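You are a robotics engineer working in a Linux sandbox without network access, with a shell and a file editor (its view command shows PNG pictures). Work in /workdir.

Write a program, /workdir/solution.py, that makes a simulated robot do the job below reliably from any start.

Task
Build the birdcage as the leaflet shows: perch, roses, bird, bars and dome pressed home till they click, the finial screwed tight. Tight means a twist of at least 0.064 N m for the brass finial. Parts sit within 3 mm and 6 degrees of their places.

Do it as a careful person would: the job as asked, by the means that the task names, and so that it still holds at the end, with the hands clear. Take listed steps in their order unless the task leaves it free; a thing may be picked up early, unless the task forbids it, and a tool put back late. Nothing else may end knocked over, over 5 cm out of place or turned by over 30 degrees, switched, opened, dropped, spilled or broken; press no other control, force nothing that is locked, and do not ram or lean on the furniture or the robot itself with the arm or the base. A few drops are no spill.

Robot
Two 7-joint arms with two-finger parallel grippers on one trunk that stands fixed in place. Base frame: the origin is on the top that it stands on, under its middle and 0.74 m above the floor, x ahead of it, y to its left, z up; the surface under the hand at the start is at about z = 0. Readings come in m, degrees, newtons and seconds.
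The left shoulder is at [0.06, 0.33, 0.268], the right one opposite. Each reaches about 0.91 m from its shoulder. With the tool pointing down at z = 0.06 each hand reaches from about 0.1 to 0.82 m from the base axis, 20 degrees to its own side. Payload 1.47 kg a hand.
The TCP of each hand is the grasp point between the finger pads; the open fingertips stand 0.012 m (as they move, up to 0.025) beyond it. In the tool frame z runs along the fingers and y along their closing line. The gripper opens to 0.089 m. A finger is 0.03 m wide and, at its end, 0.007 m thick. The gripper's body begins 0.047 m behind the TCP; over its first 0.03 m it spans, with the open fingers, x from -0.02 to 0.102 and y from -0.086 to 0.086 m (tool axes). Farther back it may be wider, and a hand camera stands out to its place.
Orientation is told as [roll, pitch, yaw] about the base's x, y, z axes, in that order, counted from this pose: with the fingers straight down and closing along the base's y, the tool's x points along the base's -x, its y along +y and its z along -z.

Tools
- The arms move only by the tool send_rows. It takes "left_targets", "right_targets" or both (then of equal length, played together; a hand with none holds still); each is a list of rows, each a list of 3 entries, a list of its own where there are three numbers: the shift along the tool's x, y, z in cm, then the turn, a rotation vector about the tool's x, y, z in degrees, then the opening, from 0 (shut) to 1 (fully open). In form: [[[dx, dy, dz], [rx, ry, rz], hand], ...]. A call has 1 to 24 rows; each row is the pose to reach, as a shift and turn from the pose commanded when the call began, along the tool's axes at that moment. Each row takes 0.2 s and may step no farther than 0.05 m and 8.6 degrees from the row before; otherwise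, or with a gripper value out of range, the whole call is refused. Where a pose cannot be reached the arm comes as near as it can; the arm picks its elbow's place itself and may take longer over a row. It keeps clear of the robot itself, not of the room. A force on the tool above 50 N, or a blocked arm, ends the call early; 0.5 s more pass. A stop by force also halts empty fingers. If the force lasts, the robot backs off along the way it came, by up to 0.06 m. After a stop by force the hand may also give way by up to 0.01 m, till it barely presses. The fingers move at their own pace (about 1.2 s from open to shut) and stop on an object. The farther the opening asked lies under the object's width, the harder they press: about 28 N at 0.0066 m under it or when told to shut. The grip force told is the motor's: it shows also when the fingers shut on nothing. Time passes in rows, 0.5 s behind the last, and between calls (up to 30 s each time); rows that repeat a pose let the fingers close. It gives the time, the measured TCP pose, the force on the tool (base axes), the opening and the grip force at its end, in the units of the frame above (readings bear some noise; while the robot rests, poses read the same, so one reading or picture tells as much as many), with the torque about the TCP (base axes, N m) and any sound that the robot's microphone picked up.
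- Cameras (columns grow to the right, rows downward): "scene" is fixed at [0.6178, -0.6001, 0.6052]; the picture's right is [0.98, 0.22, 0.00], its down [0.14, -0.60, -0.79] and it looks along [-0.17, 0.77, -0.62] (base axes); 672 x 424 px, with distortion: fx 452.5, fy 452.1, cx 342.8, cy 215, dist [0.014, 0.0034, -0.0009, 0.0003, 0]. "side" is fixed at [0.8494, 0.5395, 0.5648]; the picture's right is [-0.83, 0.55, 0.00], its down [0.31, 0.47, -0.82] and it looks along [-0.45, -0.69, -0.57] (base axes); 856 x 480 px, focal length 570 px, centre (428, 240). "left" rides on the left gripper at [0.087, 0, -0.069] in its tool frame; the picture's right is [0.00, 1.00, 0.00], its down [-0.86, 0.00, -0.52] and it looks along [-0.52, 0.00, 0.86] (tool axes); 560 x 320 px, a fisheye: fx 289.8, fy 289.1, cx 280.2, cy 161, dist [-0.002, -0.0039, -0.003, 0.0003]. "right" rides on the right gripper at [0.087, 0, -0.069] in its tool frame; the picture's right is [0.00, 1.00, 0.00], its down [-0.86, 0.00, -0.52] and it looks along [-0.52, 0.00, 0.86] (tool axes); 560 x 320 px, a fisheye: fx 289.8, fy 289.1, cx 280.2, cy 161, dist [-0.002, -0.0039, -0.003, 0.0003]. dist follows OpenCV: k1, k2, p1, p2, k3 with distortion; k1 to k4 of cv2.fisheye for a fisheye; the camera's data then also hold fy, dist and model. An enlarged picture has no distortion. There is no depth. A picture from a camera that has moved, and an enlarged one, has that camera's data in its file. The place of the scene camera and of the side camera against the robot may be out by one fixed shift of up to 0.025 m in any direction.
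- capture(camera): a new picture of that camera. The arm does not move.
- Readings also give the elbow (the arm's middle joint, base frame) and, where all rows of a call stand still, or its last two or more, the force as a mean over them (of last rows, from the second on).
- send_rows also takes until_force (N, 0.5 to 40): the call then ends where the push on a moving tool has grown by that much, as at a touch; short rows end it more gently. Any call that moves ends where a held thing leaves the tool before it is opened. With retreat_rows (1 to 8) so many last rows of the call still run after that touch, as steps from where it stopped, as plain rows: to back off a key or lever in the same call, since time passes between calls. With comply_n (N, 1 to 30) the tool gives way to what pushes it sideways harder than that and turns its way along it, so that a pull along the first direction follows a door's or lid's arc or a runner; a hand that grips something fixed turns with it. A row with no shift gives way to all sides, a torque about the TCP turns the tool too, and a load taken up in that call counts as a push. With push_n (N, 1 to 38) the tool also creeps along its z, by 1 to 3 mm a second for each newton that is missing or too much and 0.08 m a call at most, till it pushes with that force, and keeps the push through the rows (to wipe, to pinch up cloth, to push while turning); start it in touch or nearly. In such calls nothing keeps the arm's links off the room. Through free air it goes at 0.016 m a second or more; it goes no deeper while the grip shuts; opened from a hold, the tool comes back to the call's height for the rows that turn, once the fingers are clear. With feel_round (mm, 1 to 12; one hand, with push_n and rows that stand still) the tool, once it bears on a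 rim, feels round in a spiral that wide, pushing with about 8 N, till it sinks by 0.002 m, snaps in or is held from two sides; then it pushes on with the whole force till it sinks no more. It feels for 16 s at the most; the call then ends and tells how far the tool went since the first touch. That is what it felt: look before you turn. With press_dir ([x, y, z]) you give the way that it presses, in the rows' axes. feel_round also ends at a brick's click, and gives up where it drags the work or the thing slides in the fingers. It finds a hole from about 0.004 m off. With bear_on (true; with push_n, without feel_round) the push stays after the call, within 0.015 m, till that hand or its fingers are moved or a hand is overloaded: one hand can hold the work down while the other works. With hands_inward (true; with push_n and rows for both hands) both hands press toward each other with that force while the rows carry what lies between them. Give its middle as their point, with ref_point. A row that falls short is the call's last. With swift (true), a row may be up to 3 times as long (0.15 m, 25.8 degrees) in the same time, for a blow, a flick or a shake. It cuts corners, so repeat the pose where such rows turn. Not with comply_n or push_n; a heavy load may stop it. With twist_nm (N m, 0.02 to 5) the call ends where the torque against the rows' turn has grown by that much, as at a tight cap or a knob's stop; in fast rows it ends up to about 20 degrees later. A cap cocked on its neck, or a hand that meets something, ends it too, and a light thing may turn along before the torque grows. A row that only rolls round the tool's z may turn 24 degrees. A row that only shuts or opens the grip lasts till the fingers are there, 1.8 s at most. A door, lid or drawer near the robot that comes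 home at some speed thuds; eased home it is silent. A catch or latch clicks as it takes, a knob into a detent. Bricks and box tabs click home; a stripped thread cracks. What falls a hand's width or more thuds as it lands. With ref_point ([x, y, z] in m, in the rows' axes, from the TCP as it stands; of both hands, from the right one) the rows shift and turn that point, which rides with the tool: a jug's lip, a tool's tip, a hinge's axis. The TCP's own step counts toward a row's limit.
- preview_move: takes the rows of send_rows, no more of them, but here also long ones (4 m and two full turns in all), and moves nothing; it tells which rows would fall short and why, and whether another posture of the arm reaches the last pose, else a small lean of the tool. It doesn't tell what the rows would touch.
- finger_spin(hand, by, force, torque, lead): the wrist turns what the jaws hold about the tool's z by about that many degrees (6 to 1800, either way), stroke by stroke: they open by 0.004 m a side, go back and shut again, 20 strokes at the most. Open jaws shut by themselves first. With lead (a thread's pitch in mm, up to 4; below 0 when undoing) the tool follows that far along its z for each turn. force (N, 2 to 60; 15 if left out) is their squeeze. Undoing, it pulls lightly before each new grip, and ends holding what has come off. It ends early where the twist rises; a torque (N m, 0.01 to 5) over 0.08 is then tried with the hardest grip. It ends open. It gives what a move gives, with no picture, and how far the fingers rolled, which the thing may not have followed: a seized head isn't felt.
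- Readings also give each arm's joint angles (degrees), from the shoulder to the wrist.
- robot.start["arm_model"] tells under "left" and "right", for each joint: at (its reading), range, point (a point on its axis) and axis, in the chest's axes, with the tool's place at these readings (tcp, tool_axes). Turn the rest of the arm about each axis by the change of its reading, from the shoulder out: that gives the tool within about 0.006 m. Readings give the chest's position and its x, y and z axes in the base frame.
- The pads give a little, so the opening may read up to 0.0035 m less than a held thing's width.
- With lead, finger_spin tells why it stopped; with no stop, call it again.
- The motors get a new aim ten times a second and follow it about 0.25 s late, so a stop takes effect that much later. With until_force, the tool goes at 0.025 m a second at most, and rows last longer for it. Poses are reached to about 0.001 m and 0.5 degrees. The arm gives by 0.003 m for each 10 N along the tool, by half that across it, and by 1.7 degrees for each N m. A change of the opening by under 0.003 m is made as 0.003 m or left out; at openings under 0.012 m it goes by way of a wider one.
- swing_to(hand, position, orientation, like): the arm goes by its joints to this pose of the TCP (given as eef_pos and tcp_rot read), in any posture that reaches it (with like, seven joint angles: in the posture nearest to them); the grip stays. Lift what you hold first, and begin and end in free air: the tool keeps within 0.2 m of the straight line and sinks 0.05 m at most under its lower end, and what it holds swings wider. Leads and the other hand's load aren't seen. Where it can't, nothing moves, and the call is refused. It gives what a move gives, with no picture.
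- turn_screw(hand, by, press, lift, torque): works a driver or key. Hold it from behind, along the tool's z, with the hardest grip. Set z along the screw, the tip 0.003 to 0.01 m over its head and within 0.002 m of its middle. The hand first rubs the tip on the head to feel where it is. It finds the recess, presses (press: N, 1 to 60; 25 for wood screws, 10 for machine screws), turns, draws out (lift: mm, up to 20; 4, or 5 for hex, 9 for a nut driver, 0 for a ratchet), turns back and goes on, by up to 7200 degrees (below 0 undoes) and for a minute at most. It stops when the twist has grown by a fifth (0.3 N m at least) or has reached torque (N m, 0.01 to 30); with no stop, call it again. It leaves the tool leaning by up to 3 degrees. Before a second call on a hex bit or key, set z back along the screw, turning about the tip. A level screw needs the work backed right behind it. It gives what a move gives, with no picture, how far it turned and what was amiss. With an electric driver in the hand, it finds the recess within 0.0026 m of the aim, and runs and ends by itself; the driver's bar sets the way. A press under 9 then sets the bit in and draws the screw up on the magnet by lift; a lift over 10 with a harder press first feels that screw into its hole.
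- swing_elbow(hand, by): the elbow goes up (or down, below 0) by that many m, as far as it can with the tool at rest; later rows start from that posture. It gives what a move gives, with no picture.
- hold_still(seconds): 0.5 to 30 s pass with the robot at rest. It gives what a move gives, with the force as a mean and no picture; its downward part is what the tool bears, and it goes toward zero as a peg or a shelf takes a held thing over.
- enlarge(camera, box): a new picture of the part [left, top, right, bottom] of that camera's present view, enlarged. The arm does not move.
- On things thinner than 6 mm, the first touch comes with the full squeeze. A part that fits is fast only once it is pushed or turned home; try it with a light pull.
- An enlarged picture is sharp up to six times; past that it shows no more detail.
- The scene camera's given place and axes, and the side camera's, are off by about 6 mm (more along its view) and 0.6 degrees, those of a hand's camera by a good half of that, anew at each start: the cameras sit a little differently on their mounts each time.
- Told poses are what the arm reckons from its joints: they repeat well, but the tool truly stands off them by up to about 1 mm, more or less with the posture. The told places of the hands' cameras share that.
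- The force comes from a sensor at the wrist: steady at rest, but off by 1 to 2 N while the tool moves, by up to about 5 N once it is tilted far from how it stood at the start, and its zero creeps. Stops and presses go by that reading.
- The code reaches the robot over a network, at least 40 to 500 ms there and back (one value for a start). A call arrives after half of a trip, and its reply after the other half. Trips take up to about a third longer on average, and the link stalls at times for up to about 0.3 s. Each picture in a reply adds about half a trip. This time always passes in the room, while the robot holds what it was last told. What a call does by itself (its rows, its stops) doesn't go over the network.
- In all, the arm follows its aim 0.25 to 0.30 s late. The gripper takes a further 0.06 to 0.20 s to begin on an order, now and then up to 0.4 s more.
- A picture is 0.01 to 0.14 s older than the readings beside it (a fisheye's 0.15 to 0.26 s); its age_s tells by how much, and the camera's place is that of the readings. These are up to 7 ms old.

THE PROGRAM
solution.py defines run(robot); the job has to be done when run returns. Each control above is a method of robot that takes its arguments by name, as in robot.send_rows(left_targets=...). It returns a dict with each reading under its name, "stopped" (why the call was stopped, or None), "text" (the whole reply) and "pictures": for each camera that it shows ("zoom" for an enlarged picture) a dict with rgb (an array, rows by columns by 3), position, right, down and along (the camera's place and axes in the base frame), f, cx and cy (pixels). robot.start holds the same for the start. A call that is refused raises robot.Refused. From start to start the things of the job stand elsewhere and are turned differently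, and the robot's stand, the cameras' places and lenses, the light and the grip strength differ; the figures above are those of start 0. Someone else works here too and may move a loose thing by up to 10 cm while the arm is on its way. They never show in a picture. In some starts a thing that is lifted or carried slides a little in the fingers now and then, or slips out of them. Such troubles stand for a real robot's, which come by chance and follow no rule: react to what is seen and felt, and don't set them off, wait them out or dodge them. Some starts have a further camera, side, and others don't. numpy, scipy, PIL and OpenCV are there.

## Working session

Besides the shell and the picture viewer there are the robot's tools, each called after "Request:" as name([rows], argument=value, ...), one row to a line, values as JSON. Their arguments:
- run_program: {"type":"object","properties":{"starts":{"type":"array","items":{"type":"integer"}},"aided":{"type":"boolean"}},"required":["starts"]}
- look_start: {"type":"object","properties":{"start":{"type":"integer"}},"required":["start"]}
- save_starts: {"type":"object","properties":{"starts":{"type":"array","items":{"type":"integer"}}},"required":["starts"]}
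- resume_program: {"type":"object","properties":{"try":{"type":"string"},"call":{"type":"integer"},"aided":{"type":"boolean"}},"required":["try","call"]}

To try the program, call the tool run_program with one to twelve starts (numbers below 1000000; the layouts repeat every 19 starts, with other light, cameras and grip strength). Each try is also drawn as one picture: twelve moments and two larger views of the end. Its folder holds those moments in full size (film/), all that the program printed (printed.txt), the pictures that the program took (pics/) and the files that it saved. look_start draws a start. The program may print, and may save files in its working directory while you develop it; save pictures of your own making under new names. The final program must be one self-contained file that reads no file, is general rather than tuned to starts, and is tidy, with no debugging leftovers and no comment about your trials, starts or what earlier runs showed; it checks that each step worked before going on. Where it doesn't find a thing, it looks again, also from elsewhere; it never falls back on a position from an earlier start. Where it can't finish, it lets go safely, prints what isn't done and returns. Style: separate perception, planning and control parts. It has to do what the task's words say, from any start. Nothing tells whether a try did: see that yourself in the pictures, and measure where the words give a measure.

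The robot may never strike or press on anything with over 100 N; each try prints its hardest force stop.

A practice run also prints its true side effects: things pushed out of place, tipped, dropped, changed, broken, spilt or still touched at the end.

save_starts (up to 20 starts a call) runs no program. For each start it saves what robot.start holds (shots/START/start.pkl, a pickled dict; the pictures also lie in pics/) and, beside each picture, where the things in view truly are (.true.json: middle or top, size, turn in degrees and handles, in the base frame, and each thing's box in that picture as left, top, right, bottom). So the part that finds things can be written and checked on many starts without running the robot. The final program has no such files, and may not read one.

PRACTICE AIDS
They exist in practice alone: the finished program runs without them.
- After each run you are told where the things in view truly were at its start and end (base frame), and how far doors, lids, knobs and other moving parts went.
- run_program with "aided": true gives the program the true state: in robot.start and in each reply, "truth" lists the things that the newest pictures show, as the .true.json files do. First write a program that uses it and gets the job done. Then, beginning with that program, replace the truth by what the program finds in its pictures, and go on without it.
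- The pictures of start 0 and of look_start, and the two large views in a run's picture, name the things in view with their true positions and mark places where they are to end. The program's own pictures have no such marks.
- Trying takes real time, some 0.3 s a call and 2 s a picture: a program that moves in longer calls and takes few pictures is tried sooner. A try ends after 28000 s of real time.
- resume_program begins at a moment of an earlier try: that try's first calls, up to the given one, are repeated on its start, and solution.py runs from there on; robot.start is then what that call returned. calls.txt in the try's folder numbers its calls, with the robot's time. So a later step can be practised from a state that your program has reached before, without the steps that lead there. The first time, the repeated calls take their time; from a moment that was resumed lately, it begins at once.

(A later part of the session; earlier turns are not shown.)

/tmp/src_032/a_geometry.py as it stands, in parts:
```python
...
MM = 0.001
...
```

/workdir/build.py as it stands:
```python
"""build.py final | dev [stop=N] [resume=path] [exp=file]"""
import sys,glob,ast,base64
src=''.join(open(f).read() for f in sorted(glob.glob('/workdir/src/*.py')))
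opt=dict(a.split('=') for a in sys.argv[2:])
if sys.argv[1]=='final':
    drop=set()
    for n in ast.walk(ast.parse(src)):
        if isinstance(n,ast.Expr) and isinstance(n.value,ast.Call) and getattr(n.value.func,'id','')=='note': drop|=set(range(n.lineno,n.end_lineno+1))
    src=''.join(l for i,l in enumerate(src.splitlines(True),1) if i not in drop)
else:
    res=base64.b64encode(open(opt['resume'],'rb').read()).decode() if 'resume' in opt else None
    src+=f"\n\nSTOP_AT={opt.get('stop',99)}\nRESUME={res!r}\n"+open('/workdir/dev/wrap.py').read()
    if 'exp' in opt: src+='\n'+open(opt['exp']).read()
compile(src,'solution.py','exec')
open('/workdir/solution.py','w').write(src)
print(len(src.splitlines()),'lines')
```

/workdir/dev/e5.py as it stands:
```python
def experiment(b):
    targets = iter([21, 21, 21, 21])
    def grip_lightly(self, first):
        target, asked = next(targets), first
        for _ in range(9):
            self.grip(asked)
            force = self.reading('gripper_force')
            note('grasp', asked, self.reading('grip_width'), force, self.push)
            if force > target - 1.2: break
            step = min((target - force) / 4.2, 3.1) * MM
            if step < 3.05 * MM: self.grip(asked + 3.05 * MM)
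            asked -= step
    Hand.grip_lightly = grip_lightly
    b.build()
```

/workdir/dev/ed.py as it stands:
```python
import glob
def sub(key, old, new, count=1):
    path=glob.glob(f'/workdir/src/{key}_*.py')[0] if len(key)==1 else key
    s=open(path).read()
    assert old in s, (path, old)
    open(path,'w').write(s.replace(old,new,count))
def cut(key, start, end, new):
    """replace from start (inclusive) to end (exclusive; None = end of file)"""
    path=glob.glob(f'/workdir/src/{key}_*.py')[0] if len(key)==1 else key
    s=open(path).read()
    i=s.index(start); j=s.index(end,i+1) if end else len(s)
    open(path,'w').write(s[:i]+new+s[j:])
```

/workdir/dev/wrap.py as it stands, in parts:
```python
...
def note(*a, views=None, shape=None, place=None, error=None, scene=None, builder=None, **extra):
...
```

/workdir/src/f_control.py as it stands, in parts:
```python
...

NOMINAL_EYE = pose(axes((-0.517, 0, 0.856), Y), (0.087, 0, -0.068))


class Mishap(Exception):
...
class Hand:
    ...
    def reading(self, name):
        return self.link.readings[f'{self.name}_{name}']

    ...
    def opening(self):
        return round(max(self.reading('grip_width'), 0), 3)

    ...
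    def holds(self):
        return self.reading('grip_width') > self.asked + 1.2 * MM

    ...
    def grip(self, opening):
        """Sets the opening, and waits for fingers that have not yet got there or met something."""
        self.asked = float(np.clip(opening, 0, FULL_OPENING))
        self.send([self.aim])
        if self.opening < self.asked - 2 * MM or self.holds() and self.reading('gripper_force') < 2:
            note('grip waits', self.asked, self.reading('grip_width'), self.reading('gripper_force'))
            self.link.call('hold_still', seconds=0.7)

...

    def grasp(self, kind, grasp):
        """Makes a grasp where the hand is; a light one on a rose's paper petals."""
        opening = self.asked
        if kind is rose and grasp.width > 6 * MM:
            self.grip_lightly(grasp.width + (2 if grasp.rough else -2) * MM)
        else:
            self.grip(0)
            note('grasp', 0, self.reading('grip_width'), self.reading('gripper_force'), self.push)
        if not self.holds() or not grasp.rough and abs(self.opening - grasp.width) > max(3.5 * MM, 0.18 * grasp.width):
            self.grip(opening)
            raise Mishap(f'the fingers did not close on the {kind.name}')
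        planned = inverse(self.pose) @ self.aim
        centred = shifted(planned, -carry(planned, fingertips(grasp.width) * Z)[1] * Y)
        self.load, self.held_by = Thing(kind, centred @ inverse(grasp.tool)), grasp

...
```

Request:
resume_program(try="032_start99", call=121)

```text
start 99: the program ran to its end; ended at 511 s after 130 calls; force stops 0; side effects: none; picture: runs/034_start99/film.png
truly, at the start (base frame, m): green cage ring middle [0.475, -0.205, 0.024], turned 90.0 degrees; turned perch middle [0.482, -0.034, 0.019], turned 96.0 degrees; china bluebird middle [0.525, -0.012, 0.035], turned 90.0 degrees; mauve paper rose middle [0.558, 0.087, 0.022], turned 65.0 degrees; mauve paper rose middle [0.47, -0.099, 0.022], turned -128.0 degrees; cage bar middle [0.345, -0.125, 0.076], turned 90.0 degrees; cage bar middle [0.345, -0.17, 0.076], turned 90.0 degrees; cage bar middle [0.345, -0.215, 0.076], turned 90.0 degrees; cage bar middle [0.345, -0.26, 0.076], turned 90.0 degrees; cage bar middle [0.345, 0.125, 0.076], turned 90.0 degrees; cage bar middle [0.345, 0.17, 0.076], turned 90.0 degrees; cage bar middle [0.345, 0.215, 0.076], turned 90.0 degrees; cage bar middle [0.345, 0.26, 0.076], turned 90.0 degrees; wire dome middle [0.46, 0.205, 0.05], turned 90.0 degrees; brass finial middle [0.349, 0.317, 0.025], turned -28.0 degrees; green cage plinth middle [0.38, 0.0, 0.02], turned 90.0 degrees
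truly, at the end (base frame, m): green cage ring middle [0.475, -0.205, 0.024], turned 90.0 degrees; turned perch middle [0.38, 0.0, 0.043], turned 40.0 degrees; china bluebird middle [0.525, -0.012, 0.035], turned 90.0 degrees; mauve paper rose middle [0.4, 0.02, 0.03], turned 125.0 degrees; mauve paper rose middle [0.4, -0.021, 0.03], turned 147.0 degrees; cage bar middle [0.345, -0.125, 0.076], turned 90.0 degrees; cage bar middle [0.345, -0.17, 0.076], turned 90.0 degrees; cage bar middle [0.345, -0.215, 0.076], turned 90.0 degrees; cage bar middle [0.345, -0.26, 0.076], turned 90.0 degrees; cage bar middle [0.345, 0.125, 0.076], turned 90.0 degrees; cage bar middle [0.345, 0.17, 0.076], turned 90.0 degrees; cage bar middle [0.345, 0.215, 0.076], turned 90.0 degrees; cage bar middle [0.345, 0.26, 0.076], turned 90.0 degrees; wire dome middle [0.46, 0.205, 0.05], turned 90.0 degrees; brass finial middle [0.349, 0.317, 0.025], turned -28.0 degrees; green cage plinth middle [0.38, 0.0, 0.02], turned 90.0 degrees
built 3 time 511 cpu 10 MB 215
```

```bash
cd /workdir; ./L 034_start99 | grep -v ' press ' | awk '{$2="";$3="";print}' | cut -c1-120; grep -il 'broke' runs/*/*.txt runs/*/*.json 2>/dev/null | head -3
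```

```text
0   limits (-1, -1) (-1, -1) (-1, -1) 4.12.0
121   step 1
126   inspect rose True 0.8339 [ 0.4679 -0.0991 0.027 ] [0. 0. 1.] [001]
129   inspect rose True 0.8339 [ 0.4706 -0.0992 0.022 ] [0. 0. 1.] [002]
129   pick right 0 True [ 0.4706 -0.0992 0.0436] [ 0. 0. -1.] 0.0437
133   inspect rose True 0.8339 [ 0.4705 -0.0993 0.022 ] [0. 0. 1.] [003]
137   grasp 0.0297 0.0309 2.8 [ 0.6 0.2 -0.2]
138   grasp 0.0266 0.0309 9 [ 0.6 0.1 -0.2]
140   grasp 0.02374 0.0304 15.6 [0.5 0. 0.1]
142   grasp 0.02246 0.0304 20.6 [0.5 0.1 0. ]
154   gauge rose 0.8566755 [ 0.44 1.39 -1.03 -4.53 -0.63 0.03] [ 0.0017 -0.0003 0.0084 0. 0. -0. ] [004]
162   sight 0.9834937 [ 0.3733 0.5722 0.6145 -0.0191 -0.1384 -0.0328] [005]
162   ready
164   peck [0. 0. 0.] 5.113 [-0.8 -0.8 2.6] [-0.11 -0.08 3.89]
173   pressed False [ 0.02 -0. 3.89]
183   send_rows None ['heard: snap']
184   tamped True [-0.2042 -0.1957 0.4215]
185   step 2
190   inspect rose True 0.8091 [0.5557 0.0863 0.027 ] [0. 0. 1.] [006]
193   inspect rose True 0.8091 [0.5576 0.0874 0.0223] [0. 0. 1.] [007]
193   pick left 2 True [0.5616 0.0874 0.0439] [ 0. 0. -1.] 0.0437
197   inspect rose True 0.8091 [0.5575 0.0874 0.0225] [0. 0. 1.] [008]
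201   grasp 0.0297 0.0328 7.6 [0.1 0. 0.1]
202   grasp 0.0266 0.0323 15.3 [0.1 0.1 0.1]
204   grasp 0.02524 0.0323 17.1 [0.1 0. 0.1]
206   grasp 0.02431 0.0323 20.9 [0.1 0. 0.1]
220   gauge rose 0.98954463 [ 0.696 -0.1554 0.0735 -0.1862 0.8775 -0.352 ] [-0.0007 0. 0.0224 -0. -0. -0. ] [009]
228   sight 0.97865844 [-0.4163 -0.3202 -0.3395 0.1217 0.1166 0.0165] [010]
228   ready
230   peck [0. 0. 0.] 6.021 [ 0. -0.2 0.1] [ 0.04 -0.15 2.98]
240   pressed False [-0.21 0.17 1.98]
249   send_rows None ['heard: snap']
250   tamped True [-0.0426 0.1981 0.5046]
251   step 3
251   PRINT built 3 time 511 cpu 10 MB 215
```

```bash
cd /workdir; PYTHONPATH=dev python3 - <<'E'
from ed import *
cut('f',"    def grip_lightly(self, first):","    def grasp(self, kind, grasp):",'''    def grip_lightly(self, first):
        """Closes to an opening and then on till it presses with some 16 N. A small step goes by way of a wider opening."""
        asked = first
        while asked > first - 15 * MM:
            self.grip(asked)
            force = self.reading('gripper_force')
            note('grasp', asked, self.reading('grip_width'), force, self.push)
            if force > 13 and self.holds():
                break
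            step = max(17.5 - force, 4) / 4.2 * MM
            if step < LEAST_GRIP_STEP:
                self.grip(asked + LEAST_GRIP_STEP)
            asked -= step

''')
sub('f',"(0.087, 0, -0.068))\n","(0.087, 0, -0.068))\nLEAST_GRIP_STEP = 3.05 * MM\n")
E
./B 030_start77 | grep -B8 -A3 'no room' | head -50
```

```text
1269 PRINT The fingers did not close on the bar.
1276 inspect bar True 0.2788 [ 0.4611 -0.0226 0.0184] [ 0.5216 -0.8527 -0.0294] [090]
1276 pick right 6 False [ 0.4674 -0.0312 0.0393] [-0.0517 0.0028 -0.9987] 0.018
1282 inspect bar True 0.2788 [ 0.4591 -0.0186 0.0168] [ 0.5084 -0.861 0.0164] [091]
1282 pick right True False [ 0.4697 -0.0367 0.0373] [-0. -0. -1.] 0.011
1286 inspect bar True 0.2788 [ 0.4571 -0.015 0.0166] [ 0.5093 -0.8605 0.0123] [092]
1286 pick right True False [ 0.48 -0.0537 0.0375] [-0. -0. -1.] 0.024
1290 inspect bar True 0.2788 [ 0.4559 -0.0131 0.0176] [ 0.5094 -0.8604 -0.0131] [093]
1290 PRINT There is no room to take the bar.
1323 survey [094]
1327 inspect bar True 0.6017 [ 0.4484 -0.0011 0.0192] [ 0.5096 -0.8592 -0.0448] [095]
1327 pick right True False [ 0.4774 -0.0501 0.0375] [-0. -0. -1.] 0.02
1331 inspect bar True 0.6017 [0.4466 0.0023 0.0195] [ 0.5102 -0.8586 -0.05 ] [096]
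1331 pick right True False [ 0.4757 -0.0467 0.0375] [-0. -0. -1.] 0.024
1335 inspect bar True 0.6017 [0.446 0.0031 0.0195] [ 0.5103 -0.8585 -0.0499] [097]
1335 pick right True False [ 0.4751 -0.046 0.0375] [-0. -0. -1.] 0.024
1339 inspect bar True 0.6017 [0.4455 0.004 0.0194] [ 0.5092 -0.8592 -0.0502] [098]
1339 PRINT There is no room to take the bar.
1345 inspect bar True 0.8227 [0.447 0.0017 0.017 ] [ 0.5091 -0.8607 -0.0004] [099]
1345 pick right True False [ 0.4759 -0.0474 0.0375] [-0. -0. -1.] 0.024
1351 inspect bar True 0.8227 [0.4471 0.0018 0.0167] [ 0.5089 -0.8607 0.0144] [100]
--
1363 grasp 0 0.0115 27.9 [-0.3 0.1 0.2]
1376 inspect bar True 0.6735 [0.4804 0.022 0.0171] [ 0.0071 1. -0.0036] [103]
1376 pick left 3 False [0.4814 0.0201 0.0383] [-0.05 -0.0032 -0.9987] 0.011
1381 inspect bar True 0.6735 [0.4804 0.0222 0.0164] [0.014 0.9999 0.0101] [104]
1381 pick left True False [0.4807 0.0433 0.0373] [ 0. -0. -1.] 0.018
1387 inspect bar True 0.6735 [0.4805 0.022 0.0165] [0.0142 0.9998 0.01 ] [105]
1387 pick left True False [0.4808 0.043 0.0373] [ 0. -0. -1.] 0.018
1393 inspect bar True 0.6735 [0.4802 0.022 0.0165] [0.0141 0.9998 0.0115] [106]
1393 PRINT There is no room to take the bar.
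1428 survey [107]
1433 inspect bar True 0.701 [0.4807 0.0222 0.0168] [0.0105 0.9999 0.0033] [108]
1433 pick left 3 False [0.4818 0.0201 0.0379] [-0.0499 0.0038 -0.9987] 0.011
1438 inspect bar True 0.701 [0.4803 0.0226 0.0166] [0.014 0.9998 0.0127] [109]
1438 pick left 7 False [0.4815 0.0324 0.0379] [-0.0498 0.0134 -0.9987] 0.011
1444 inspect bar True 0.701 [0.4806 0.0224 0.0167] [0.0155 0.9998 0.0146] [110]
1444 pick left 7 False [0.4818 0.032 0.038 ] [-0.0497 0.0153 -0.9986] 0.011
1450 inspect bar True 0.701 [0.4806 0.0221 0.0167] [0.0155 0.9998 0.0146] [111]
1450 PRINT There is no room to take the bar.
1456 inspect bar True 0.6824 [0.4805 0.022 0.0173] [ 0.0061 1. -0.0054] [112]
1456 pick left 3 False [0.4815 0.0201 0.0384] [-0.05 -0.0051 -0.9987] 0.011
1461 inspect bar True 0.6824 [0.4805 0.0222 0.0165] [0.0137 0.9999 0.0101] [113]
1461 pick right True False [ 0.4798 -0.0348 0.0375] [-0. -0. -1.] 0.022
1467 inspect bar True 0.6824 [0.4808 0.0221 0.0169] [0.0184 0.9997 0.0187] [114]
1467 pick left 3 False [0.4818 0.0197 0.038 ] [-0.0496 0.0196 -0.9986] 0.011
1473 inspect bar True 0.6824 [0.4805 0.0221 0.0167] [0.0159 0.9998 0.0141] [115]
1473 PRINT There is no room to take the bar.
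1508 survey [116]
1513 inspect bar True 0.6882 [0.4803 0.0221 0.017 ] [0.01 0.9999 0.0008] [117]
```

```bash
cd /workdir; sed -i 's/^DROP = .*/DROP = dict(perch=0.25, rose=0.25, bird=0.25, bar=0.15, ring=0.8, dome=0.8, finial=0.8)/' dev/e3.py; python3 build.py dev exp=dev/e3.py
```

```text
2345 lines
```

Request:
run_program(starts=[114,122,125,131,115,116,117,118,119,120])

```text
start 114: the program ran to its end; ended at 2041 s after 1032 calls; force stops 0; side effects: bc bar is still touched; birdcage leaflet is still touched; picture: runs/035_start114/film.png
truly, at the start (base frame, m): green cage ring middle [0.475, -0.205, 0.024], turned 90.0 degrees; turned perch middle [0.535, -0.073, 0.019], turned 60.0 degrees; china bluebird middle [0.547, 0.015, 0.021], turned 158.0 degrees; mauve paper rose middle [0.404, -0.096, 0.022], turned -78.0 degrees; mauve paper rose middle [0.299, 0.14, 0.022], turned 21.0 degrees; cage bar middle [0.345, -0.125, 0.076], turned 90.0 degrees; cage bar middle [0.345, -0.17, 0.076], turned 90.0 degrees; cage bar middle [0.345, -0.215, 0.076], turned 90.0 degrees; cage bar middle [0.345, -0.26, 0.076], turned 90.0 degrees; cage bar middle [0.345, 0.125, 0.076], turned 90.0 degrees; cage bar middle [0.345, 0.17, 0.076], turned 90.0 degrees; cage bar middle [0.345, 0.215, 0.076], turned 90.0 degrees; cage bar middle [0.345, 0.26, 0.076], turned 90.0 degrees; wire dome middle [0.46, 0.205, 0.05], turned 90.0 degrees; brass finial middle [0.546, 0.258, 0.025], turned 126.0 degrees; green cage plinth middle [0.38, 0.0, 0.02], turned 90.0 degrees
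truly, at the end (base frame, m): green cage ring middle [0.475, -0.205, 0.024], turned 90.0 degrees; turned perch middle [0.377, -0.001, 0.043], turned -94.0 degrees; china bluebird middle [0.377, 0.002, 0.079], turned 92.0 degrees; mauve paper rose middle [0.398, -0.022, 0.03], turned 177.0 degrees; mauve paper rose middle [0.396, 0.021, 0.03], turned -99.0 degrees; cage bar middle [0.398, -0.049, 0.077], turned 29.0 degrees; cage bar middle [0.424, 0.02, 0.077], turned 62.0 degrees; cage bar middle [0.328, 0.018, 0.077], turned 61.0 degrees; cage bar middle [0.356, 0.047, 0.077], turned 15.0 degrees; cage bar middle [0.358, -0.049, 0.077], turned 73.0 degrees; cage bar middle [0.541, 0.123, 0.084], turned -152.0 degrees; cage bar middle [0.396, 0.048, 0.077], turned 29.0 degrees; cage bar middle [0.329, -0.022, 0.077], turned 165.0 degrees; wire dome middle [0.46, 0.205, 0.05], turned 90.0 degrees; brass finial middle [0.546, 0.258, 0.025], turned 126.0 degrees; pink project board middle [0.43, 0.0, 0.014], turned 90.0 degrees
The rose was dropped on purpose.
The bird was dropped on purpose.
The bar was dropped on purpose.
The bar was dropped on purpose.
The left arm was stopped: stopped (left hand): the arm was blocked (upper arm on something outside); the commanded pose is now the measured one.
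The left hand has no way to its aim.
The left hand has no way to its aim.
The left hand has no way to its aim.
The left hand has no way to its aim.
The left hand has no way to its aim.
The left hand has no way to its aim.
The left hand has no way to its aim.
The left hand has no way to its aim.
The left hand has no way to its aim.
The left hand has no way to its aim.
The left hand has no way to its aim.
The left hand has no way to its aim.
Not fitted: bar, ring, dome, finial.
built 11 time 2041 cpu 277 MB 413

start 122: the program ran to its end; ended at 1580 s after 1077 calls; force stops 0; side effects: none; picture: runs/035_start122/film.png
truly, at the start (base frame, m): green cage ring middle [0.475, -0.205, 0.024], turned 90.0 degrees; turned perch middle [0.485, -0.027, 0.019], turned 33.0 degrees; china bluebird middle [0.547, 0.062, 0.021], turned 69.0 degrees; mauve paper rose middle [0.482, -0.077, 0.022], turned -178.0 degrees; mauve paper rose middle [0.296, 0.186, 0.022], turned 6.0 degrees; cage bar middle [0.345, -0.125, 0.076], turned 90.0 degrees; cage bar middle [0.345, -0.17, 0.076], turned 90.0 degrees; cage bar middle [0.345, -0.215, 0.076], turned 90.0 degrees; cage bar middle [0.345, -0.26, 0.076], turned 90.0 degrees; cage bar middle [0.345, 0.125, 0.076], turned 90.0 degrees; cage bar middle [0.345, 0.17, 0.076], turned 90.0 degrees; cage bar middle [0.345, 0.215, 0.076], turned 90.0 degrees; cage bar middle [0.345, 0.26, 0.076], turned 90.0 degrees; wire dome middle [0.51, 0.193, 0.05], turned 90.0 degrees; brass finial middle [0.444, 0.345, 0.014], turned -6.0 degrees; green cage plinth middle [0.38, 0.0, 0.02], turned 90.0 degrees
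truly, at the end (base frame, m): green cage ring middle [0.351, -0.033, 0.087], turned -21.0 degrees; turned perch middle [0.379, 0.0, 0.043], turned 39.0 degrees; china bluebird middle [0.379, 0.003, 0.079], turned 89.0 degrees; mauve paper rose middle [0.4, -0.021, 0.03], turned 125.0 degrees; mauve paper rose middle [0.398, 0.021, 0.03], turned 54.0 degrees; cage bar middle [0.36, -0.048, 0.077], turned 27.0 degrees; cage bar middle [0.331, 0.019, 0.077], turned -14.0 degrees; cage bar middle [0.331, -0.021, 0.077], turned -136.0 degrees; cage bar middle [0.427, -0.019, 0.077], turned 90.0 degrees; cage bar middle [0.4, -0.048, 0.077], turned -15.0 degrees; cage bar middle [0.398, 0.048, 0.077], turned 179.0 degrees; cage bar middle [0.427, 0.021, 0.077], turned 132.0 degrees; cage bar middle [0.358, 0.048, 0.077], turned -136.0 degrees; wire dome middle [0.51, 0.193, 0.05], turned 90.0 degrees; brass finial middle [0.444, 0.345, 0.014], turned -6.0 degrees
The bar was dropped on purpose.
The ring was dropped on purpose.
No ring is to be seen.
No ring is to be seen.
No ring is to be seen.
No ring is to be seen.
No ring is to be seen.
No ring is to be seen.
No ring is to be seen.
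No ring is to be seen.
Not fitted: ring, dome, finial.
built 12 time 1580 cpu 154 MB 406

start 125: the program ran to its end; ended at 2679 s after 1472 calls; force stops 0; side effects: none; picture: runs/035_start125/film.png
truly, at the start (base frame, m): green cage ring middle [0.475, -0.205, 0.024], turned 90.0 degrees; turned perch middle [0.264, -0.098, 0.008], turned -8.0 degrees; china bluebird middle [0.541, 0.19, 0.021], turned 91.0 degrees; mauve paper rose middle [0.553, 0.056, 0.022], turned -163.0 degrees; mauve paper rose middle [0.385, 0.098, 0.022], turned -106.0 degrees; cage bar middle [0.345, -0.125, 0.076], turned 90.0 degrees; cage bar middle [0.345, -0.17, 0.076], turned 90.0 degrees; cage bar middle [0.345, -0.215, 0.076], turned 90.0 degrees; cage bar middle [0.345, -0.26, 0.076], turned 90.0 degrees; cage bar middle [0.345, 0.125, 0.076], turned 90.0 degrees; cage bar middle [0.345, 0.17, 0.076], turned 90.0 degrees; cage bar middle [0.345, 0.215, 0.076], turned 90.0 degrees; cage bar middle [0.345, 0.26, 0.076], turned 90.0 degrees; wire dome middle [0.46, 0.205, 0.05], turned 90.0 degrees; brass finial middle [0.547, 0.259, 0.025], turned 11.0 degrees; birdcage leaflet middle [0.16, 0.008, 0.133], turned 90.0 degrees
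truly, at the end (base frame, m): green cage ring middle [0.379, -0.002, 0.133], turned -1.0 degrees; turned perch middle [0.379, -0.002, 0.043], turned -84.0 degrees; china bluebird middle [0.379, 0.001, 0.079], turned 90.0 degrees; mauve paper rose middle [0.399, -0.023, 0.03], turned 153.0 degrees; mauve paper rose middle [0.399, 0.02, 0.03], turned -70.0 degrees; cage bar middle [0.36, 0.047, 0.077], turned 115.0 degrees; cage bar middle [0.398, -0.05, 0.077], turned 93.0 degrees; cage bar middle [0.33, -0.021, 0.077], turned -75.0 degrees; cage bar middle [0.358, -0.049, 0.077], turned -80.0 degrees; cage bar middle [0.4, 0.046, 0.077], turned 165.0 degrees; cage bar middle [0.427, -0.022, 0.077], turned 82.0 degrees; cage bar middle [0.427, 0.017, 0.077], turned -13.0 degrees; cage bar middle [0.331, 0.019, 0.077], turned 16.0 degrees; wire dome middle [0.379, -0.002, 0.169], turned 179.0 degrees; brass finial middle [0.379, -0.002, 0.213], turned 138.0 degrees
The rose was dropped on purpose.
The bird is not where it was seen.
The bar was dropped on purpose.
The bar was dropped on purpose.
The ring was dropped on purpose.
The dome was dropped on purpose.
The finial was dropped on purpose.
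The birdcage is built.
built 15 time 2678 cpu 264 MB 414

start 131: the program ran to its end; ended at 2333 s after 1288 calls; force stops 0; side effects: none; picture: runs/035_start131/film.png
truly, at the start (base frame, m): green cage ring middle [0.475, -0.205, 0.024], turned 90.0 degrees; turned perch middle [0.513, 0.001, 0.019], turned 148.0 degrees; china bluebird middle [0.537, -0.046, 0.021], turned -174.0 degrees; mauve paper rose middle [0.525, 0.054, 0.026], turned 90.0 degrees; mauve paper rose middle [0.55, 0.136, 0.022], turned 56.0 degrees; cage bar middle [0.345, -0.125, 0.076], turned 90.0 degrees; cage bar middle [0.345, -0.17, 0.076], turned 90.0 degrees; cage bar middle [0.345, -0.215, 0.076], turned 90.0 degrees; cage bar middle [0.345, -0.26, 0.076], turned 90.0 degrees; cage bar middle [0.345, 0.125, 0.076], turned 90.0 degrees; cage bar middle [0.345, 0.17, 0.076], turned 90.0 degrees; cage bar middle [0.345, 0.215, 0.076], turned 90.0 degrees; cage bar middle [0.345, 0.26, 0.076], turned 90.0 degrees; wire dome middle [0.453, 0.151, 0.05], turned 162.0 degrees; brass finial middle [0.295, 0.275, 0.025], turned 79.0 degrees; green cage plinth middle [0.38, 0.0, 0.02], turned 90.0 degrees
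truly, at the end (base frame, m): green cage ring middle [0.395, 0.042, 0.058], turned -146.0 degrees; turned perch middle [0.379, -0.001, 0.043], turned -115.0 degrees; china bluebird middle [0.379, 0.002, 0.079], turned 91.0 degrees; mauve paper rose middle [0.399, -0.022, 0.03], turned 44.0 degrees; mauve paper rose middle [0.398, 0.02, 0.03], turned 5.0 degrees; cage bar middle [0.359, 0.047, 0.077], turned 162.0 degrees; cage bar middle [0.399, -0.049, 0.077], turned -122.0 degrees; cage bar middle [0.427, -0.02, 0.077], turned 102.0 degrees; cage bar middle [0.331, -0.021, 0.077], turned 14.0 degrees; cage bar middle [0.399, 0.047, 0.077], turned -131.0 degrees; cage bar middle [0.331, 0.019, 0.077], turned -164.0 degrees; cage bar middle [0.427, 0.019, 0.077], turned 34.0 degrees; cage bar middle [0.36, -0.049, 0.077], turned -14.0 degrees; wire dome middle [0.453, 0.151, 0.05], turned 162.0 degrees; brass finial middle [0.295, 0.275, 0.025], turned 79.0 degrees
There is no room to fit the rose.
The bird was dropped on purpose.
The bar slipped out of the fingers.
The bar is not to be made out in the fingers.
The fingers did not close on the bar.
The ring was dropped on purpose.
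No ring is to be seen.
No ring is to be seen.
No ring is to be seen.
No ring is to be seen.
No ring is to be seen.
No ring is to be seen.
No ring is to be seen.
No ring is to be seen.
Not fitted: ring, dome, finial.
built 12 time 2332 cpu 185 MB 407

start 115: the program ran to its end; ended at 2529 s after 1794 calls; force stops 0; side effects: none; picture: runs/035_start115/film.png
truly, at the start (base frame, m): green cage ring middle [0.475, -0.205, 0.024], turned 90.0 degrees; turned perch middle [0.444, -0.12, 0.019], turned -160.0 degrees; china bluebird middle [0.61, -0.075, 0.01], turned 97.0 degrees; mauve paper rose middle [0.478, -0.004, 0.022], turned -131.0 degrees; mauve paper rose middle [0.539, 0.012, 0.022], turned -63.0 degrees; cage bar middle [0.345, -0.125, 0.076], turned 90.0 degrees; cage bar middle [0.345, -0.17, 0.076], turned 90.0 degrees; cage bar middle [0.345, -0.215, 0.076], turned 90.0 degrees; cage bar middle [0.345, -0.26, 0.076], turned 90.0 degrees; cage bar middle [0.345, 0.125, 0.076], turned 90.0 degrees; cage bar middle [0.345, 0.17, 0.076], turned 90.0 degrees; cage bar middle [0.345, 0.215, 0.076], turned 90.0 degrees; cage bar middle [0.345, 0.26, 0.076], turned 90.0 degrees; wire dome middle [0.445, 0.162, 0.05], turned 3.0 degrees; brass finial middle [0.446, 0.342, 0.014], turned 35.0 degrees; green cage plinth middle [0.38, 0.0, 0.02], turned 90.0 degrees
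truly, at the end (base frame, m): green cage ring middle [0.378, -0.003, 0.133], turned -46.0 degrees; turned perch middle [0.379, -0.002, 0.043], turned -8.0 degrees; china bluebird middle [0.379, 0.001, 0.079], turned 88.0 degrees; mauve paper rose middle [0.399, -0.023, 0.03], turned -163.0 degrees; mauve paper rose middle [0.399, 0.019, 0.03], turned -116.0 degrees; cage bar middle [0.331, 0.019, 0.077], turned -169.0 degrees; cage bar middle [0.426, -0.023, 0.077], turned -152.0 degrees; cage bar middle [0.357, -0.05, 0.077], turned 122.0 degrees; cage bar middle [0.397, -0.051, 0.077], turned 149.0 degrees; cage bar middle [0.427, 0.016, 0.077], turned 3.0 degrees; cage bar middle [0.4, 0.045, 0.077], turned 74.0 degrees; cage bar middle [0.36, 0.046, 0.077], turned 150.0 degrees; cage bar middle [0.33, -0.021, 0.077], turned -44.0 degrees; wire dome middle [0.529, -0.28, 0.05], turned -40.0 degrees; brass finial middle [0.446, 0.342, 0.014], turned 35.0 degrees
The rose is not where it was seen.
The rose was dropped on purpose.
The ring was dropped on purpose.
The dome did not go home.
The dome did not go home.
The dome did not go home.
The dome did not go home.
The dome did not go home.
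The dome did not go home.
The dome did not go home.
The dome did not go home.
The dome did not go home.
Not fitted: dome, finial.
built 13 time 2528 cpu 228 MB 410

start 116: the program ran to its end; ended at 2127 s after 1279 calls; force stops 0; side effects: none; picture: runs/035_start116/film.png
truly, at the start (base frame, m): green cage ring middle [0.475, -0.205, 0.024], turned 90.0 degrees; turned perch middle [0.531, -0.114, 0.019], turned 160.0 degrees; china bluebird middle [0.553, -0.008, 0.021], turned -157.0 degrees; mauve paper rose middle [0.563, 0.181, 0.022], turned -148.0 degrees; mauve paper rose middle [0.525, 0.116, 0.026], turned 90.0 degrees; cage bar middle [0.345, -0.125, 0.076], turned 90.0 degrees; cage bar middle [0.345, -0.17, 0.076], turned 90.0 degrees; cage bar middle [0.345, -0.215, 0.076], turned 90.0 degrees; cage bar middle [0.345, -0.26, 0.076], turned 90.0 degrees; cage bar middle [0.345, 0.125, 0.076], turned 90.0 degrees; cage bar middle [0.345, 0.17, 0.076], turned 90.0 degrees; cage bar middle [0.345, 0.215, 0.076], turned 90.0 degrees; cage bar middle [0.345, 0.26, 0.076], turned 90.0 degrees; wire dome middle [0.46, 0.205, 0.05], turned 90.0 degrees; brass finial middle [0.464, 0.351, 0.014], turned -95.0 degrees; green cage plinth middle [0.38, 0.0, 0.02], turned 90.0 degrees
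truly, at the end (base frame, m): green cage ring middle [0.417, -0.049, 0.056], turned 78.0 degrees; turned perch middle [0.377, 0.001, 0.043], turned 7.0 degrees; china bluebird middle [0.376, 0.004, 0.079], turned 93.0 degrees; mauve paper rose middle [0.397, 0.022, 0.03], turned 133.0 degrees; mauve paper rose middle [0.396, -0.02, 0.03], turned 45.0 degrees; cage bar middle [0.397, -0.047, 0.077], turned 44.0 degrees; cage bar middle [0.396, 0.049, 0.077], turned -35.0 degrees; cage bar middle [0.356, 0.049, 0.077], turned -161.0 degrees; cage bar middle [0.357, -0.047, 0.077], turned 122.0 degrees; cage bar middle [0.329, -0.019, 0.077], turned -28.0 degrees; cage bar middle [0.328, 0.02, 0.077], turned -75.0 degrees; cage bar middle [0.425, -0.018, 0.077], turned 60.0 degrees; cage bar middle [0.424, 0.022, 0.077], turned -49.0 degrees; wire dome middle [0.46, 0.205, 0.05], turned 90.0 degrees; brass finial middle [0.464, 0.351, 0.014], turned -95.0 degrees
The right hand met something on its way in.
The rose was dropped on purpose.
The bar was dropped on purpose.
The bar was dropped on purpose.
The ring was dropped on purpose.
No ring is to be seen.
No ring is to be seen.
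No ring is to be seen.
No ring is to be seen.
No ring is to be seen.
No ring is to be seen.
No ring is to be seen.
No ring is to be seen.
Not fitted: ring, dome, finial.
built 12 time 2127 cpu 388 MB 409

start 117: the program ran to its end; ended at 1884 s after 1215 calls; force stops 0; side effects: none; picture: runs/035_start117/film.png
truly, at the start (base frame, m): green cage ring middle [0.475, -0.205, 0.024], turned 90.0 degrees; turned perch middle [0.475, -0.08, 0.019], turned -11.0 degrees; china bluebird middle [0.293, 0.053, 0.021], turned 93.0 degrees; mauve paper rose middle [0.549, 0.083, 0.022], turned 100.0 degrees; mauve paper rose middle [0.298, 0.171, 0.022], turned -153.0 degrees; cage bar middle [0.345, -0.125, 0.076], turned 90.0 degrees; cage bar middle [0.345, -0.17, 0.076], turned 90.0 degrees; cage bar middle [0.345, -0.215, 0.076], turned 90.0 degrees; cage bar middle [0.345, -0.26, 0.076], turned 90.0 degrees; cage bar middle [0.345, 0.125, 0.076], turned 90.0 degrees; cage bar middle [0.345, 0.17, 0.076], turned 90.0 degrees; cage bar middle [0.345, 0.215, 0.076], turned 90.0 degrees; cage bar middle [0.345, 0.26, 0.076], turned 90.0 degrees; wire dome middle [0.46, 0.205, 0.05], turned 90.0 degrees; brass finial middle [0.513, 0.354, 0.014], turned -92.0 degrees; green cage plinth middle [0.38, 0.0, 0.02], turned 90.0 degrees
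truly, at the end (base frame, m): green cage ring middle [0.35, -0.033, 0.087], turned 113.0 degrees; turned perch middle [0.379, 0.0, 0.043], turned -156.0 degrees; china bluebird middle [0.379, 0.002, 0.079], turned 90.0 degrees; mauve paper rose middle [0.398, -0.021, 0.03], turned -33.0 degrees; mauve paper rose middle [0.399, 0.021, 0.03], turned -102.0 degrees; cage bar middle [0.358, 0.047, 0.077], turned 166.0 degrees; cage bar middle [0.427, -0.02, 0.077], turned 167.0 degrees; cage bar middle [0.398, 0.048, 0.077], turned -17.0 degrees; cage bar middle [0.33, 0.019, 0.077], turned 76.0 degrees; cage bar middle [0.331, -0.021, 0.077], turned -3.0 degrees; cage bar middle [0.426, 0.02, 0.077], turned 15.0 degrees; cage bar middle [0.399, -0.048, 0.077], turned 146.0 degrees; cage bar middle [0.36, -0.049, 0.077], turned 44.0 degrees; wire dome middle [0.46, 0.205, 0.05], turned 90.0 degrees; brass finial middle [0.513, 0.354, 0.014], turned -92.0 degrees
The bar slipped out of the fingers.
The bar was dropped on purpose.
The bar was dropped on purpose.
The ring was dropped on purpose.
No ring is to be seen.
No ring is to be seen.
No ring is to be seen.
No ring is to be seen.
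No ring is to be seen.
No ring is to be seen.
No ring is to be seen.
No ring is to be seen.
Not fitted: ring, dome, finial.
built 12 time 1884 cpu 199 MB 410

start 118: the program ran to its end; ended at 2535 s after 1618 calls; force stops 0; side effects: none; picture: runs/035_start118/film.png
truly, at the start (base frame, m): green cage ring middle [0.475, -0.205, 0.024], turned 90.0 degrees; turned perch middle [0.482, -0.034, 0.019], turned 96.0 degrees; china bluebird middle [0.525, -0.012, 0.035], turned 90.0 degrees; mauve paper rose middle [0.558, 0.087, 0.022], turned 65.0 degrees; mauve paper rose middle [0.47, -0.099, 0.022], turned -128.0 degrees; cage bar middle [0.345, -0.125, 0.076], turned 90.0 degrees; cage bar middle [0.345, -0.17, 0.076], turned 90.0 degrees; cage bar middle [0.345, -0.215, 0.076], turned 90.0 degrees; cage bar middle [0.345, -0.26, 0.076], turned 90.0 degrees; cage bar middle [0.345, 0.125, 0.076], turned 90.0 degrees; cage bar middle [0.345, 0.17, 0.076], turned 90.0 degrees; cage bar middle [0.345, 0.215, 0.076], turned 90.0 degrees; cage bar middle [0.345, 0.26, 0.076], turned 90.0 degrees; wire dome middle [0.46, 0.205, 0.05], turned 90.0 degrees; brass finial middle [0.349, 0.317, 0.025], turned -28.0 degrees; green cage plinth middle [0.38, 0.0, 0.02], turned 90.0 degrees
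truly, at the end (base frame, m): green cage ring middle [0.379, 0.0, 0.133], turned -90.0 degrees; turned perch middle [0.378, 0.0, 0.043], turned -145.0 degrees; china bluebird middle [0.378, 0.003, 0.079], turned 89.0 degrees; mauve paper rose middle [0.397, -0.021, 0.03], turned -21.0 degrees; mauve paper rose middle [0.398, 0.022, 0.03], turned -99.0 degrees; cage bar middle [0.33, 0.02, 0.077], turned 19.0 degrees; cage bar middle [0.398, 0.048, 0.077], turned -59.0 degrees; cage bar middle [0.358, -0.048, 0.077], turned 138.0 degrees; cage bar middle [0.398, -0.048, 0.077], turned 2.0 degrees; cage bar middle [0.33, -0.02, 0.077], turned -61.0 degrees; cage bar middle [0.426, 0.02, 0.077], turned -27.0 degrees; cage bar middle [0.358, 0.048, 0.077], turned 106.0 degrees; cage bar middle [0.426, -0.02, 0.077], turned -48.0 degrees; wire dome middle [0.379, 0.0, 0.169], turned 4.0 degrees; brass finial middle [0.52, -0.28, 0.025], turned -105.0 degrees
The rose slipped out of the fingers.
The rose is not where it was seen.
The bar was dropped on purpose.
The ring was dropped on purpose.
The dome was dropped on purpose.
The finial was dropped on purpose.
The cage is not where it was seen.
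The finial slipped out of the fingers.
The cage is not where it was seen.
The cage is not where it was seen.
The cage is not where it was seen.
The cage is not where it was seen.
The cage is not where it was seen.
The cage is not where it was seen.
Not fitted: finial.
built 14 time 2535 cpu 402 MB 411

start 119: the program ran to its end; ended at 2206 s after 1370 calls; force stops 0; side effects: none; picture: runs/035_start119/film.png
truly, at the start (base frame, m): green cage ring middle [0.475, -0.205, 0.024], turned 90.0 degrees; turned perch middle [0.432, -0.106, 0.019], turned -121.0 degrees; china bluebird middle [0.486, -0.117, 0.021], turned -8.0 degrees; mauve paper rose middle [0.554, 0.05, 0.022], turned -31.0 degrees; mauve paper rose middle [0.388, 0.107, 0.022], turned 164.0 degrees; cage bar middle [0.345, -0.125, 0.076], turned 90.0 degrees; cage bar middle [0.345, -0.17, 0.076], turned 90.0 degrees; cage bar middle [0.345, -0.215, 0.076], turned 90.0 degrees; cage bar middle [0.345, -0.26, 0.076], turned 90.0 degrees; cage bar middle [0.345, 0.125, 0.076], turned 90.0 degrees; cage bar middle [0.345, 0.17, 0.076], turned 90.0 degrees; cage bar middle [0.345, 0.215, 0.076], turned 90.0 degrees; cage bar middle [0.345, 0.26, 0.076], turned 90.0 degrees; wire dome middle [0.486, 0.176, 0.05], turned 162.0 degrees; brass finial middle [0.329, 0.364, 0.009], turned 110.0 degrees; green cage plinth middle [0.38, 0.0, 0.02], turned 90.0 degrees
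truly, at the end (base frame, m): green cage ring middle [0.379, 0.002, 0.133], turned 138.0 degrees; turned perch middle [0.379, 0.002, 0.043], turned -72.0 degrees; china bluebird middle [0.379, 0.004, 0.079], turned 92.0 degrees; mauve paper rose middle [0.4, -0.018, 0.03], turned -59.0 degrees; mauve paper rose middle [0.398, 0.023, 0.03], turned 46.0 degrees; cage bar middle [0.428, -0.016, 0.077], turned -10.0 degrees; cage bar middle [0.401, -0.046, 0.077], turned -74.0 degrees; cage bar middle [0.427, 0.023, 0.077], turned 151.0 degrees; cage bar middle [0.332, -0.02, 0.077], turned -44.0 degrees; cage bar middle [0.331, 0.02, 0.077], turned -100.0 degrees; cage bar middle [0.397, 0.05, 0.077], turned -163.0 degrees; cage bar middle [0.358, 0.049, 0.077], turned -103.0 degrees; cage bar middle [0.361, -0.047, 0.077], turned -25.0 degrees; wire dome middle [0.379, 0.002, 0.169], turned -87.0 degrees; brass finial middle [0.379, 0.002, 0.213], turned -74.0 degrees
The bar was dropped on purpose.
The ring was dropped on purpose.
The right hand has no way to its aim.
The right hand has no way to its aim.
The ring did not find its seat.
The dome slipped out of the fingers.
The dome was dropped on purpose.
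The finial was dropped on purpose.
The birdcage is built.
built 15 time 2206 cpu 188 MB 394

start 120: the program ran to its end; ended at 1528 s after 1109 calls; force stops 0; side effects: none; picture: runs/035_start120/film.png
truly, at the start (base frame, m): green cage ring middle [0.475, -0.205, 0.024], turned 90.0 degrees; turned perch middle [0.357, 0.088, 0.019], turned -169.0 degrees; china bluebird middle [0.546, -0.008, 0.021], turned -59.0 degrees; mauve paper rose middle [0.525, 0.054, 0.026], turned 90.0 degrees; mauve paper rose middle [0.305, 0.179, 0.022], turned 136.0 degrees; cage bar middle [0.345, -0.125, 0.076], turned 90.0 degrees; cage bar middle [0.345, -0.17, 0.076], turned 90.0 degrees; cage bar middle [0.345, -0.215, 0.076], turned 90.0 degrees; cage bar middle [0.345, -0.26, 0.076], turned 90.0 degrees; cage bar middle [0.345, 0.125, 0.076], turned 90.0 degrees; cage bar middle [0.345, 0.17, 0.076], turned 90.0 degrees; cage bar middle [0.345, 0.215, 0.076], turned 90.0 degrees; cage bar middle [0.345, 0.26, 0.076], turned 90.0 degrees; wire dome middle [0.491, 0.185, 0.05], turned 90.0 degrees; brass finial middle [0.48, 0.314, 0.025], turned -163.0 degrees; green cage plinth middle [0.38, 0.0, 0.02], turned 90.0 degrees
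truly, at the end (base frame, m): green cage ring middle [0.379, -0.063, 0.06], turned 93.0 degrees; turned perch middle [0.377, -0.005, 0.043], turned 174.0 degrees; china bluebird middle [0.377, -0.003, 0.079], turned 89.0 degrees; mauve paper rose middle [0.396, -0.028, 0.03], turned 72.0 degrees; mauve paper rose middle [0.398, 0.014, 0.03], turned 170.0 degrees; cage bar middle [0.395, -0.054, 0.077], turned -180.0 degrees; cage bar middle [0.355, -0.053, 0.077], turned -120.0 degrees; cage bar middle [0.33, 0.017, 0.077], turned 13.0 degrees; cage bar middle [0.424, -0.028, 0.077], turned -87.0 degrees; cage bar middle [0.328, -0.023, 0.077], turned 132.0 degrees; cage bar middle [0.359, 0.043, 0.077], turned 43.0 degrees; cage bar middle [0.426, 0.012, 0.077], turned 133.0 degrees; cage bar middle [0.399, 0.042, 0.077], turned 178.0 degrees; wire dome middle [0.491, 0.185, 0.05], turned 90.0 degrees; brass finial middle [0.48, 0.314, 0.025], turned -163.0 degrees
The bar was dropped on purpose.
The ring was dropped on purpose.
No ring is to be seen.
No ring is to be seen.
No ring is to be seen.
No ring is to be seen.
No ring is to be seen.
No ring is to be seen.
No ring is to be seen.
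No ring is to be seen.
Not fitted: ring, dome, finial.
built 12 time 1528 cpu 156 MB 410
```

```bash
cd /workdir; n=$(grep 'DROP ring' runs/035_start115/log.txt | awk '{print $1}'); W=150 ./L 035_start115 $n $((n+150)) | awk '{$2="";$3="";print}' | awk '/ press /{if(++k%4)next}{print}' | cut -c1-130; echo; n=$(grep 'DROP dome' runs/035_start118/log.txt | awk '{print $1}'); ./B 035_start118 $((n+60)) $((n+260)) | grep 'sight\|gauge\|PRINT\|survey'
```

```text
952   DROP ring [ 0.4006 -0.0456 0.2515] [ 0.0018 0.0035 -1. ]
953   PRINT The ring was dropped on purpose.
953   step 12
986   survey [076]
986   step 12 surveyed
990   inspect ring True 0.5055 [ 0.4711 -0.1107 0.0242] [-0.1386 -0.0067 0.9903] [077]
990   pick right 0 True [ 0.4794 -0.1601 0.0468] [ 0.1386 0.0067 -0.9903] 0.0318
994   inspect ring True 0.5055 [ 0.473 -0.1104 0.0237] [-0.1346 -0.0117 0.9908] [078]
998   grasp 0 0.0189 27.9 [ 0.1 -0.9 1.9]
1001   gauge ring 0.7282197 [ 1.33 -0.81 0.18 -0.07 -0.25 0.8 ] [0. 0. 0. 0. 0. 0.] [079]
1009   sight 0.789411 [ 1.49 0.68 -1.04 0.08 -0.08 0.02] [080]
1009   ready
1011   peck [0. 0. 0.] 6.863 [0. 0.3 0.2] [ 0.28 -0.07 3.04]
1015   press [-0.9 -0.7 2.8] [-0.4 0.2 -2.9 -0. -0.28 -0.3 ]
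1019   press [-1.2 -0.2 7.9] [-0.1 -0.1 -2.8 0.14 -0.14 0.3 ]
1021   pressed False [ 0.3112 -0.3138 0.3372]
1023   step 13
1028   inspect dome True 0.597 [0.444 0.162 0.0529] [-0.0023 -0.0005 1. ] [081]
1028   pick left 0 True [0.4439 0.162 0.0969] [ 0.0023 0.0005 -1. ] 0.034
1032   inspect dome True 0.597 [0.4442 0.1619 0.0516] [0.0056 0.0035 1. ] [082]
1036   grasp 0 0.0219 28 [ 0.4 0.8 -0.8]
1039   gauge dome 0.7374595 [-0.3 0.12 1.46 -0.03 -0.06 -0.17] [0. 0. 0. 0. 0. 0.] [083]
1047   sight 0.92156935 [-1.67 0.21 0.79 -0.02 0.03 -0.77] [084]
1047   ready
1049   peck [0. 0. 0.] 5.995 [-0.1 0. 0.6] [0.049 0.4803 1.0047]
1052   press [0.7 0.1 6.1] [-0.1 0. -0.2 -0.104 -0.0958 0.1001]
1056   press [ 0.1 0.2 11.7] [-0.1 0. -0.2 -0.1083 -0.1957 0. ]
1060   press [-0.6 -0.2 17.1] [ 0.1 0.2 -0.3 -0.1957 0.1083 0.0005]
1064   press [ 0.7 -0.2 22.5] [-0.2 0.2 -0.4 -0.1998 0.0084 0.0003]
1068   press [ 1.1 -2.3 22.1] [-0.1 0.4 -3. -0.4 0.12 0. ]
1072   press [-0.4 -0.7 26.5] [-0.3 0.2 -4.7 -0.2 -0.09 -0.1 ]
1076   pressed False [-0.28 0.8 -3.69]
1077   PRINT The dome did not go home.
1083   step 13

1152 survey [088]
1179 gauge finial 0.943834 [-0.2229 -0.3328 0.0491 0.6869 0.6911 -0.2972] [-0.6001 0.0039 -0.1083 -0.0083 -0.
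1187 sight 0.3736354 [ 1.08 -0.66 0.13 -0.04 -0.02 -0.37] [092]
1187 PRINT The cage is not where it was seen.
1218 survey [093]
1225 PRINT The finial slipped out of the fingers.
1260 survey [094]
```

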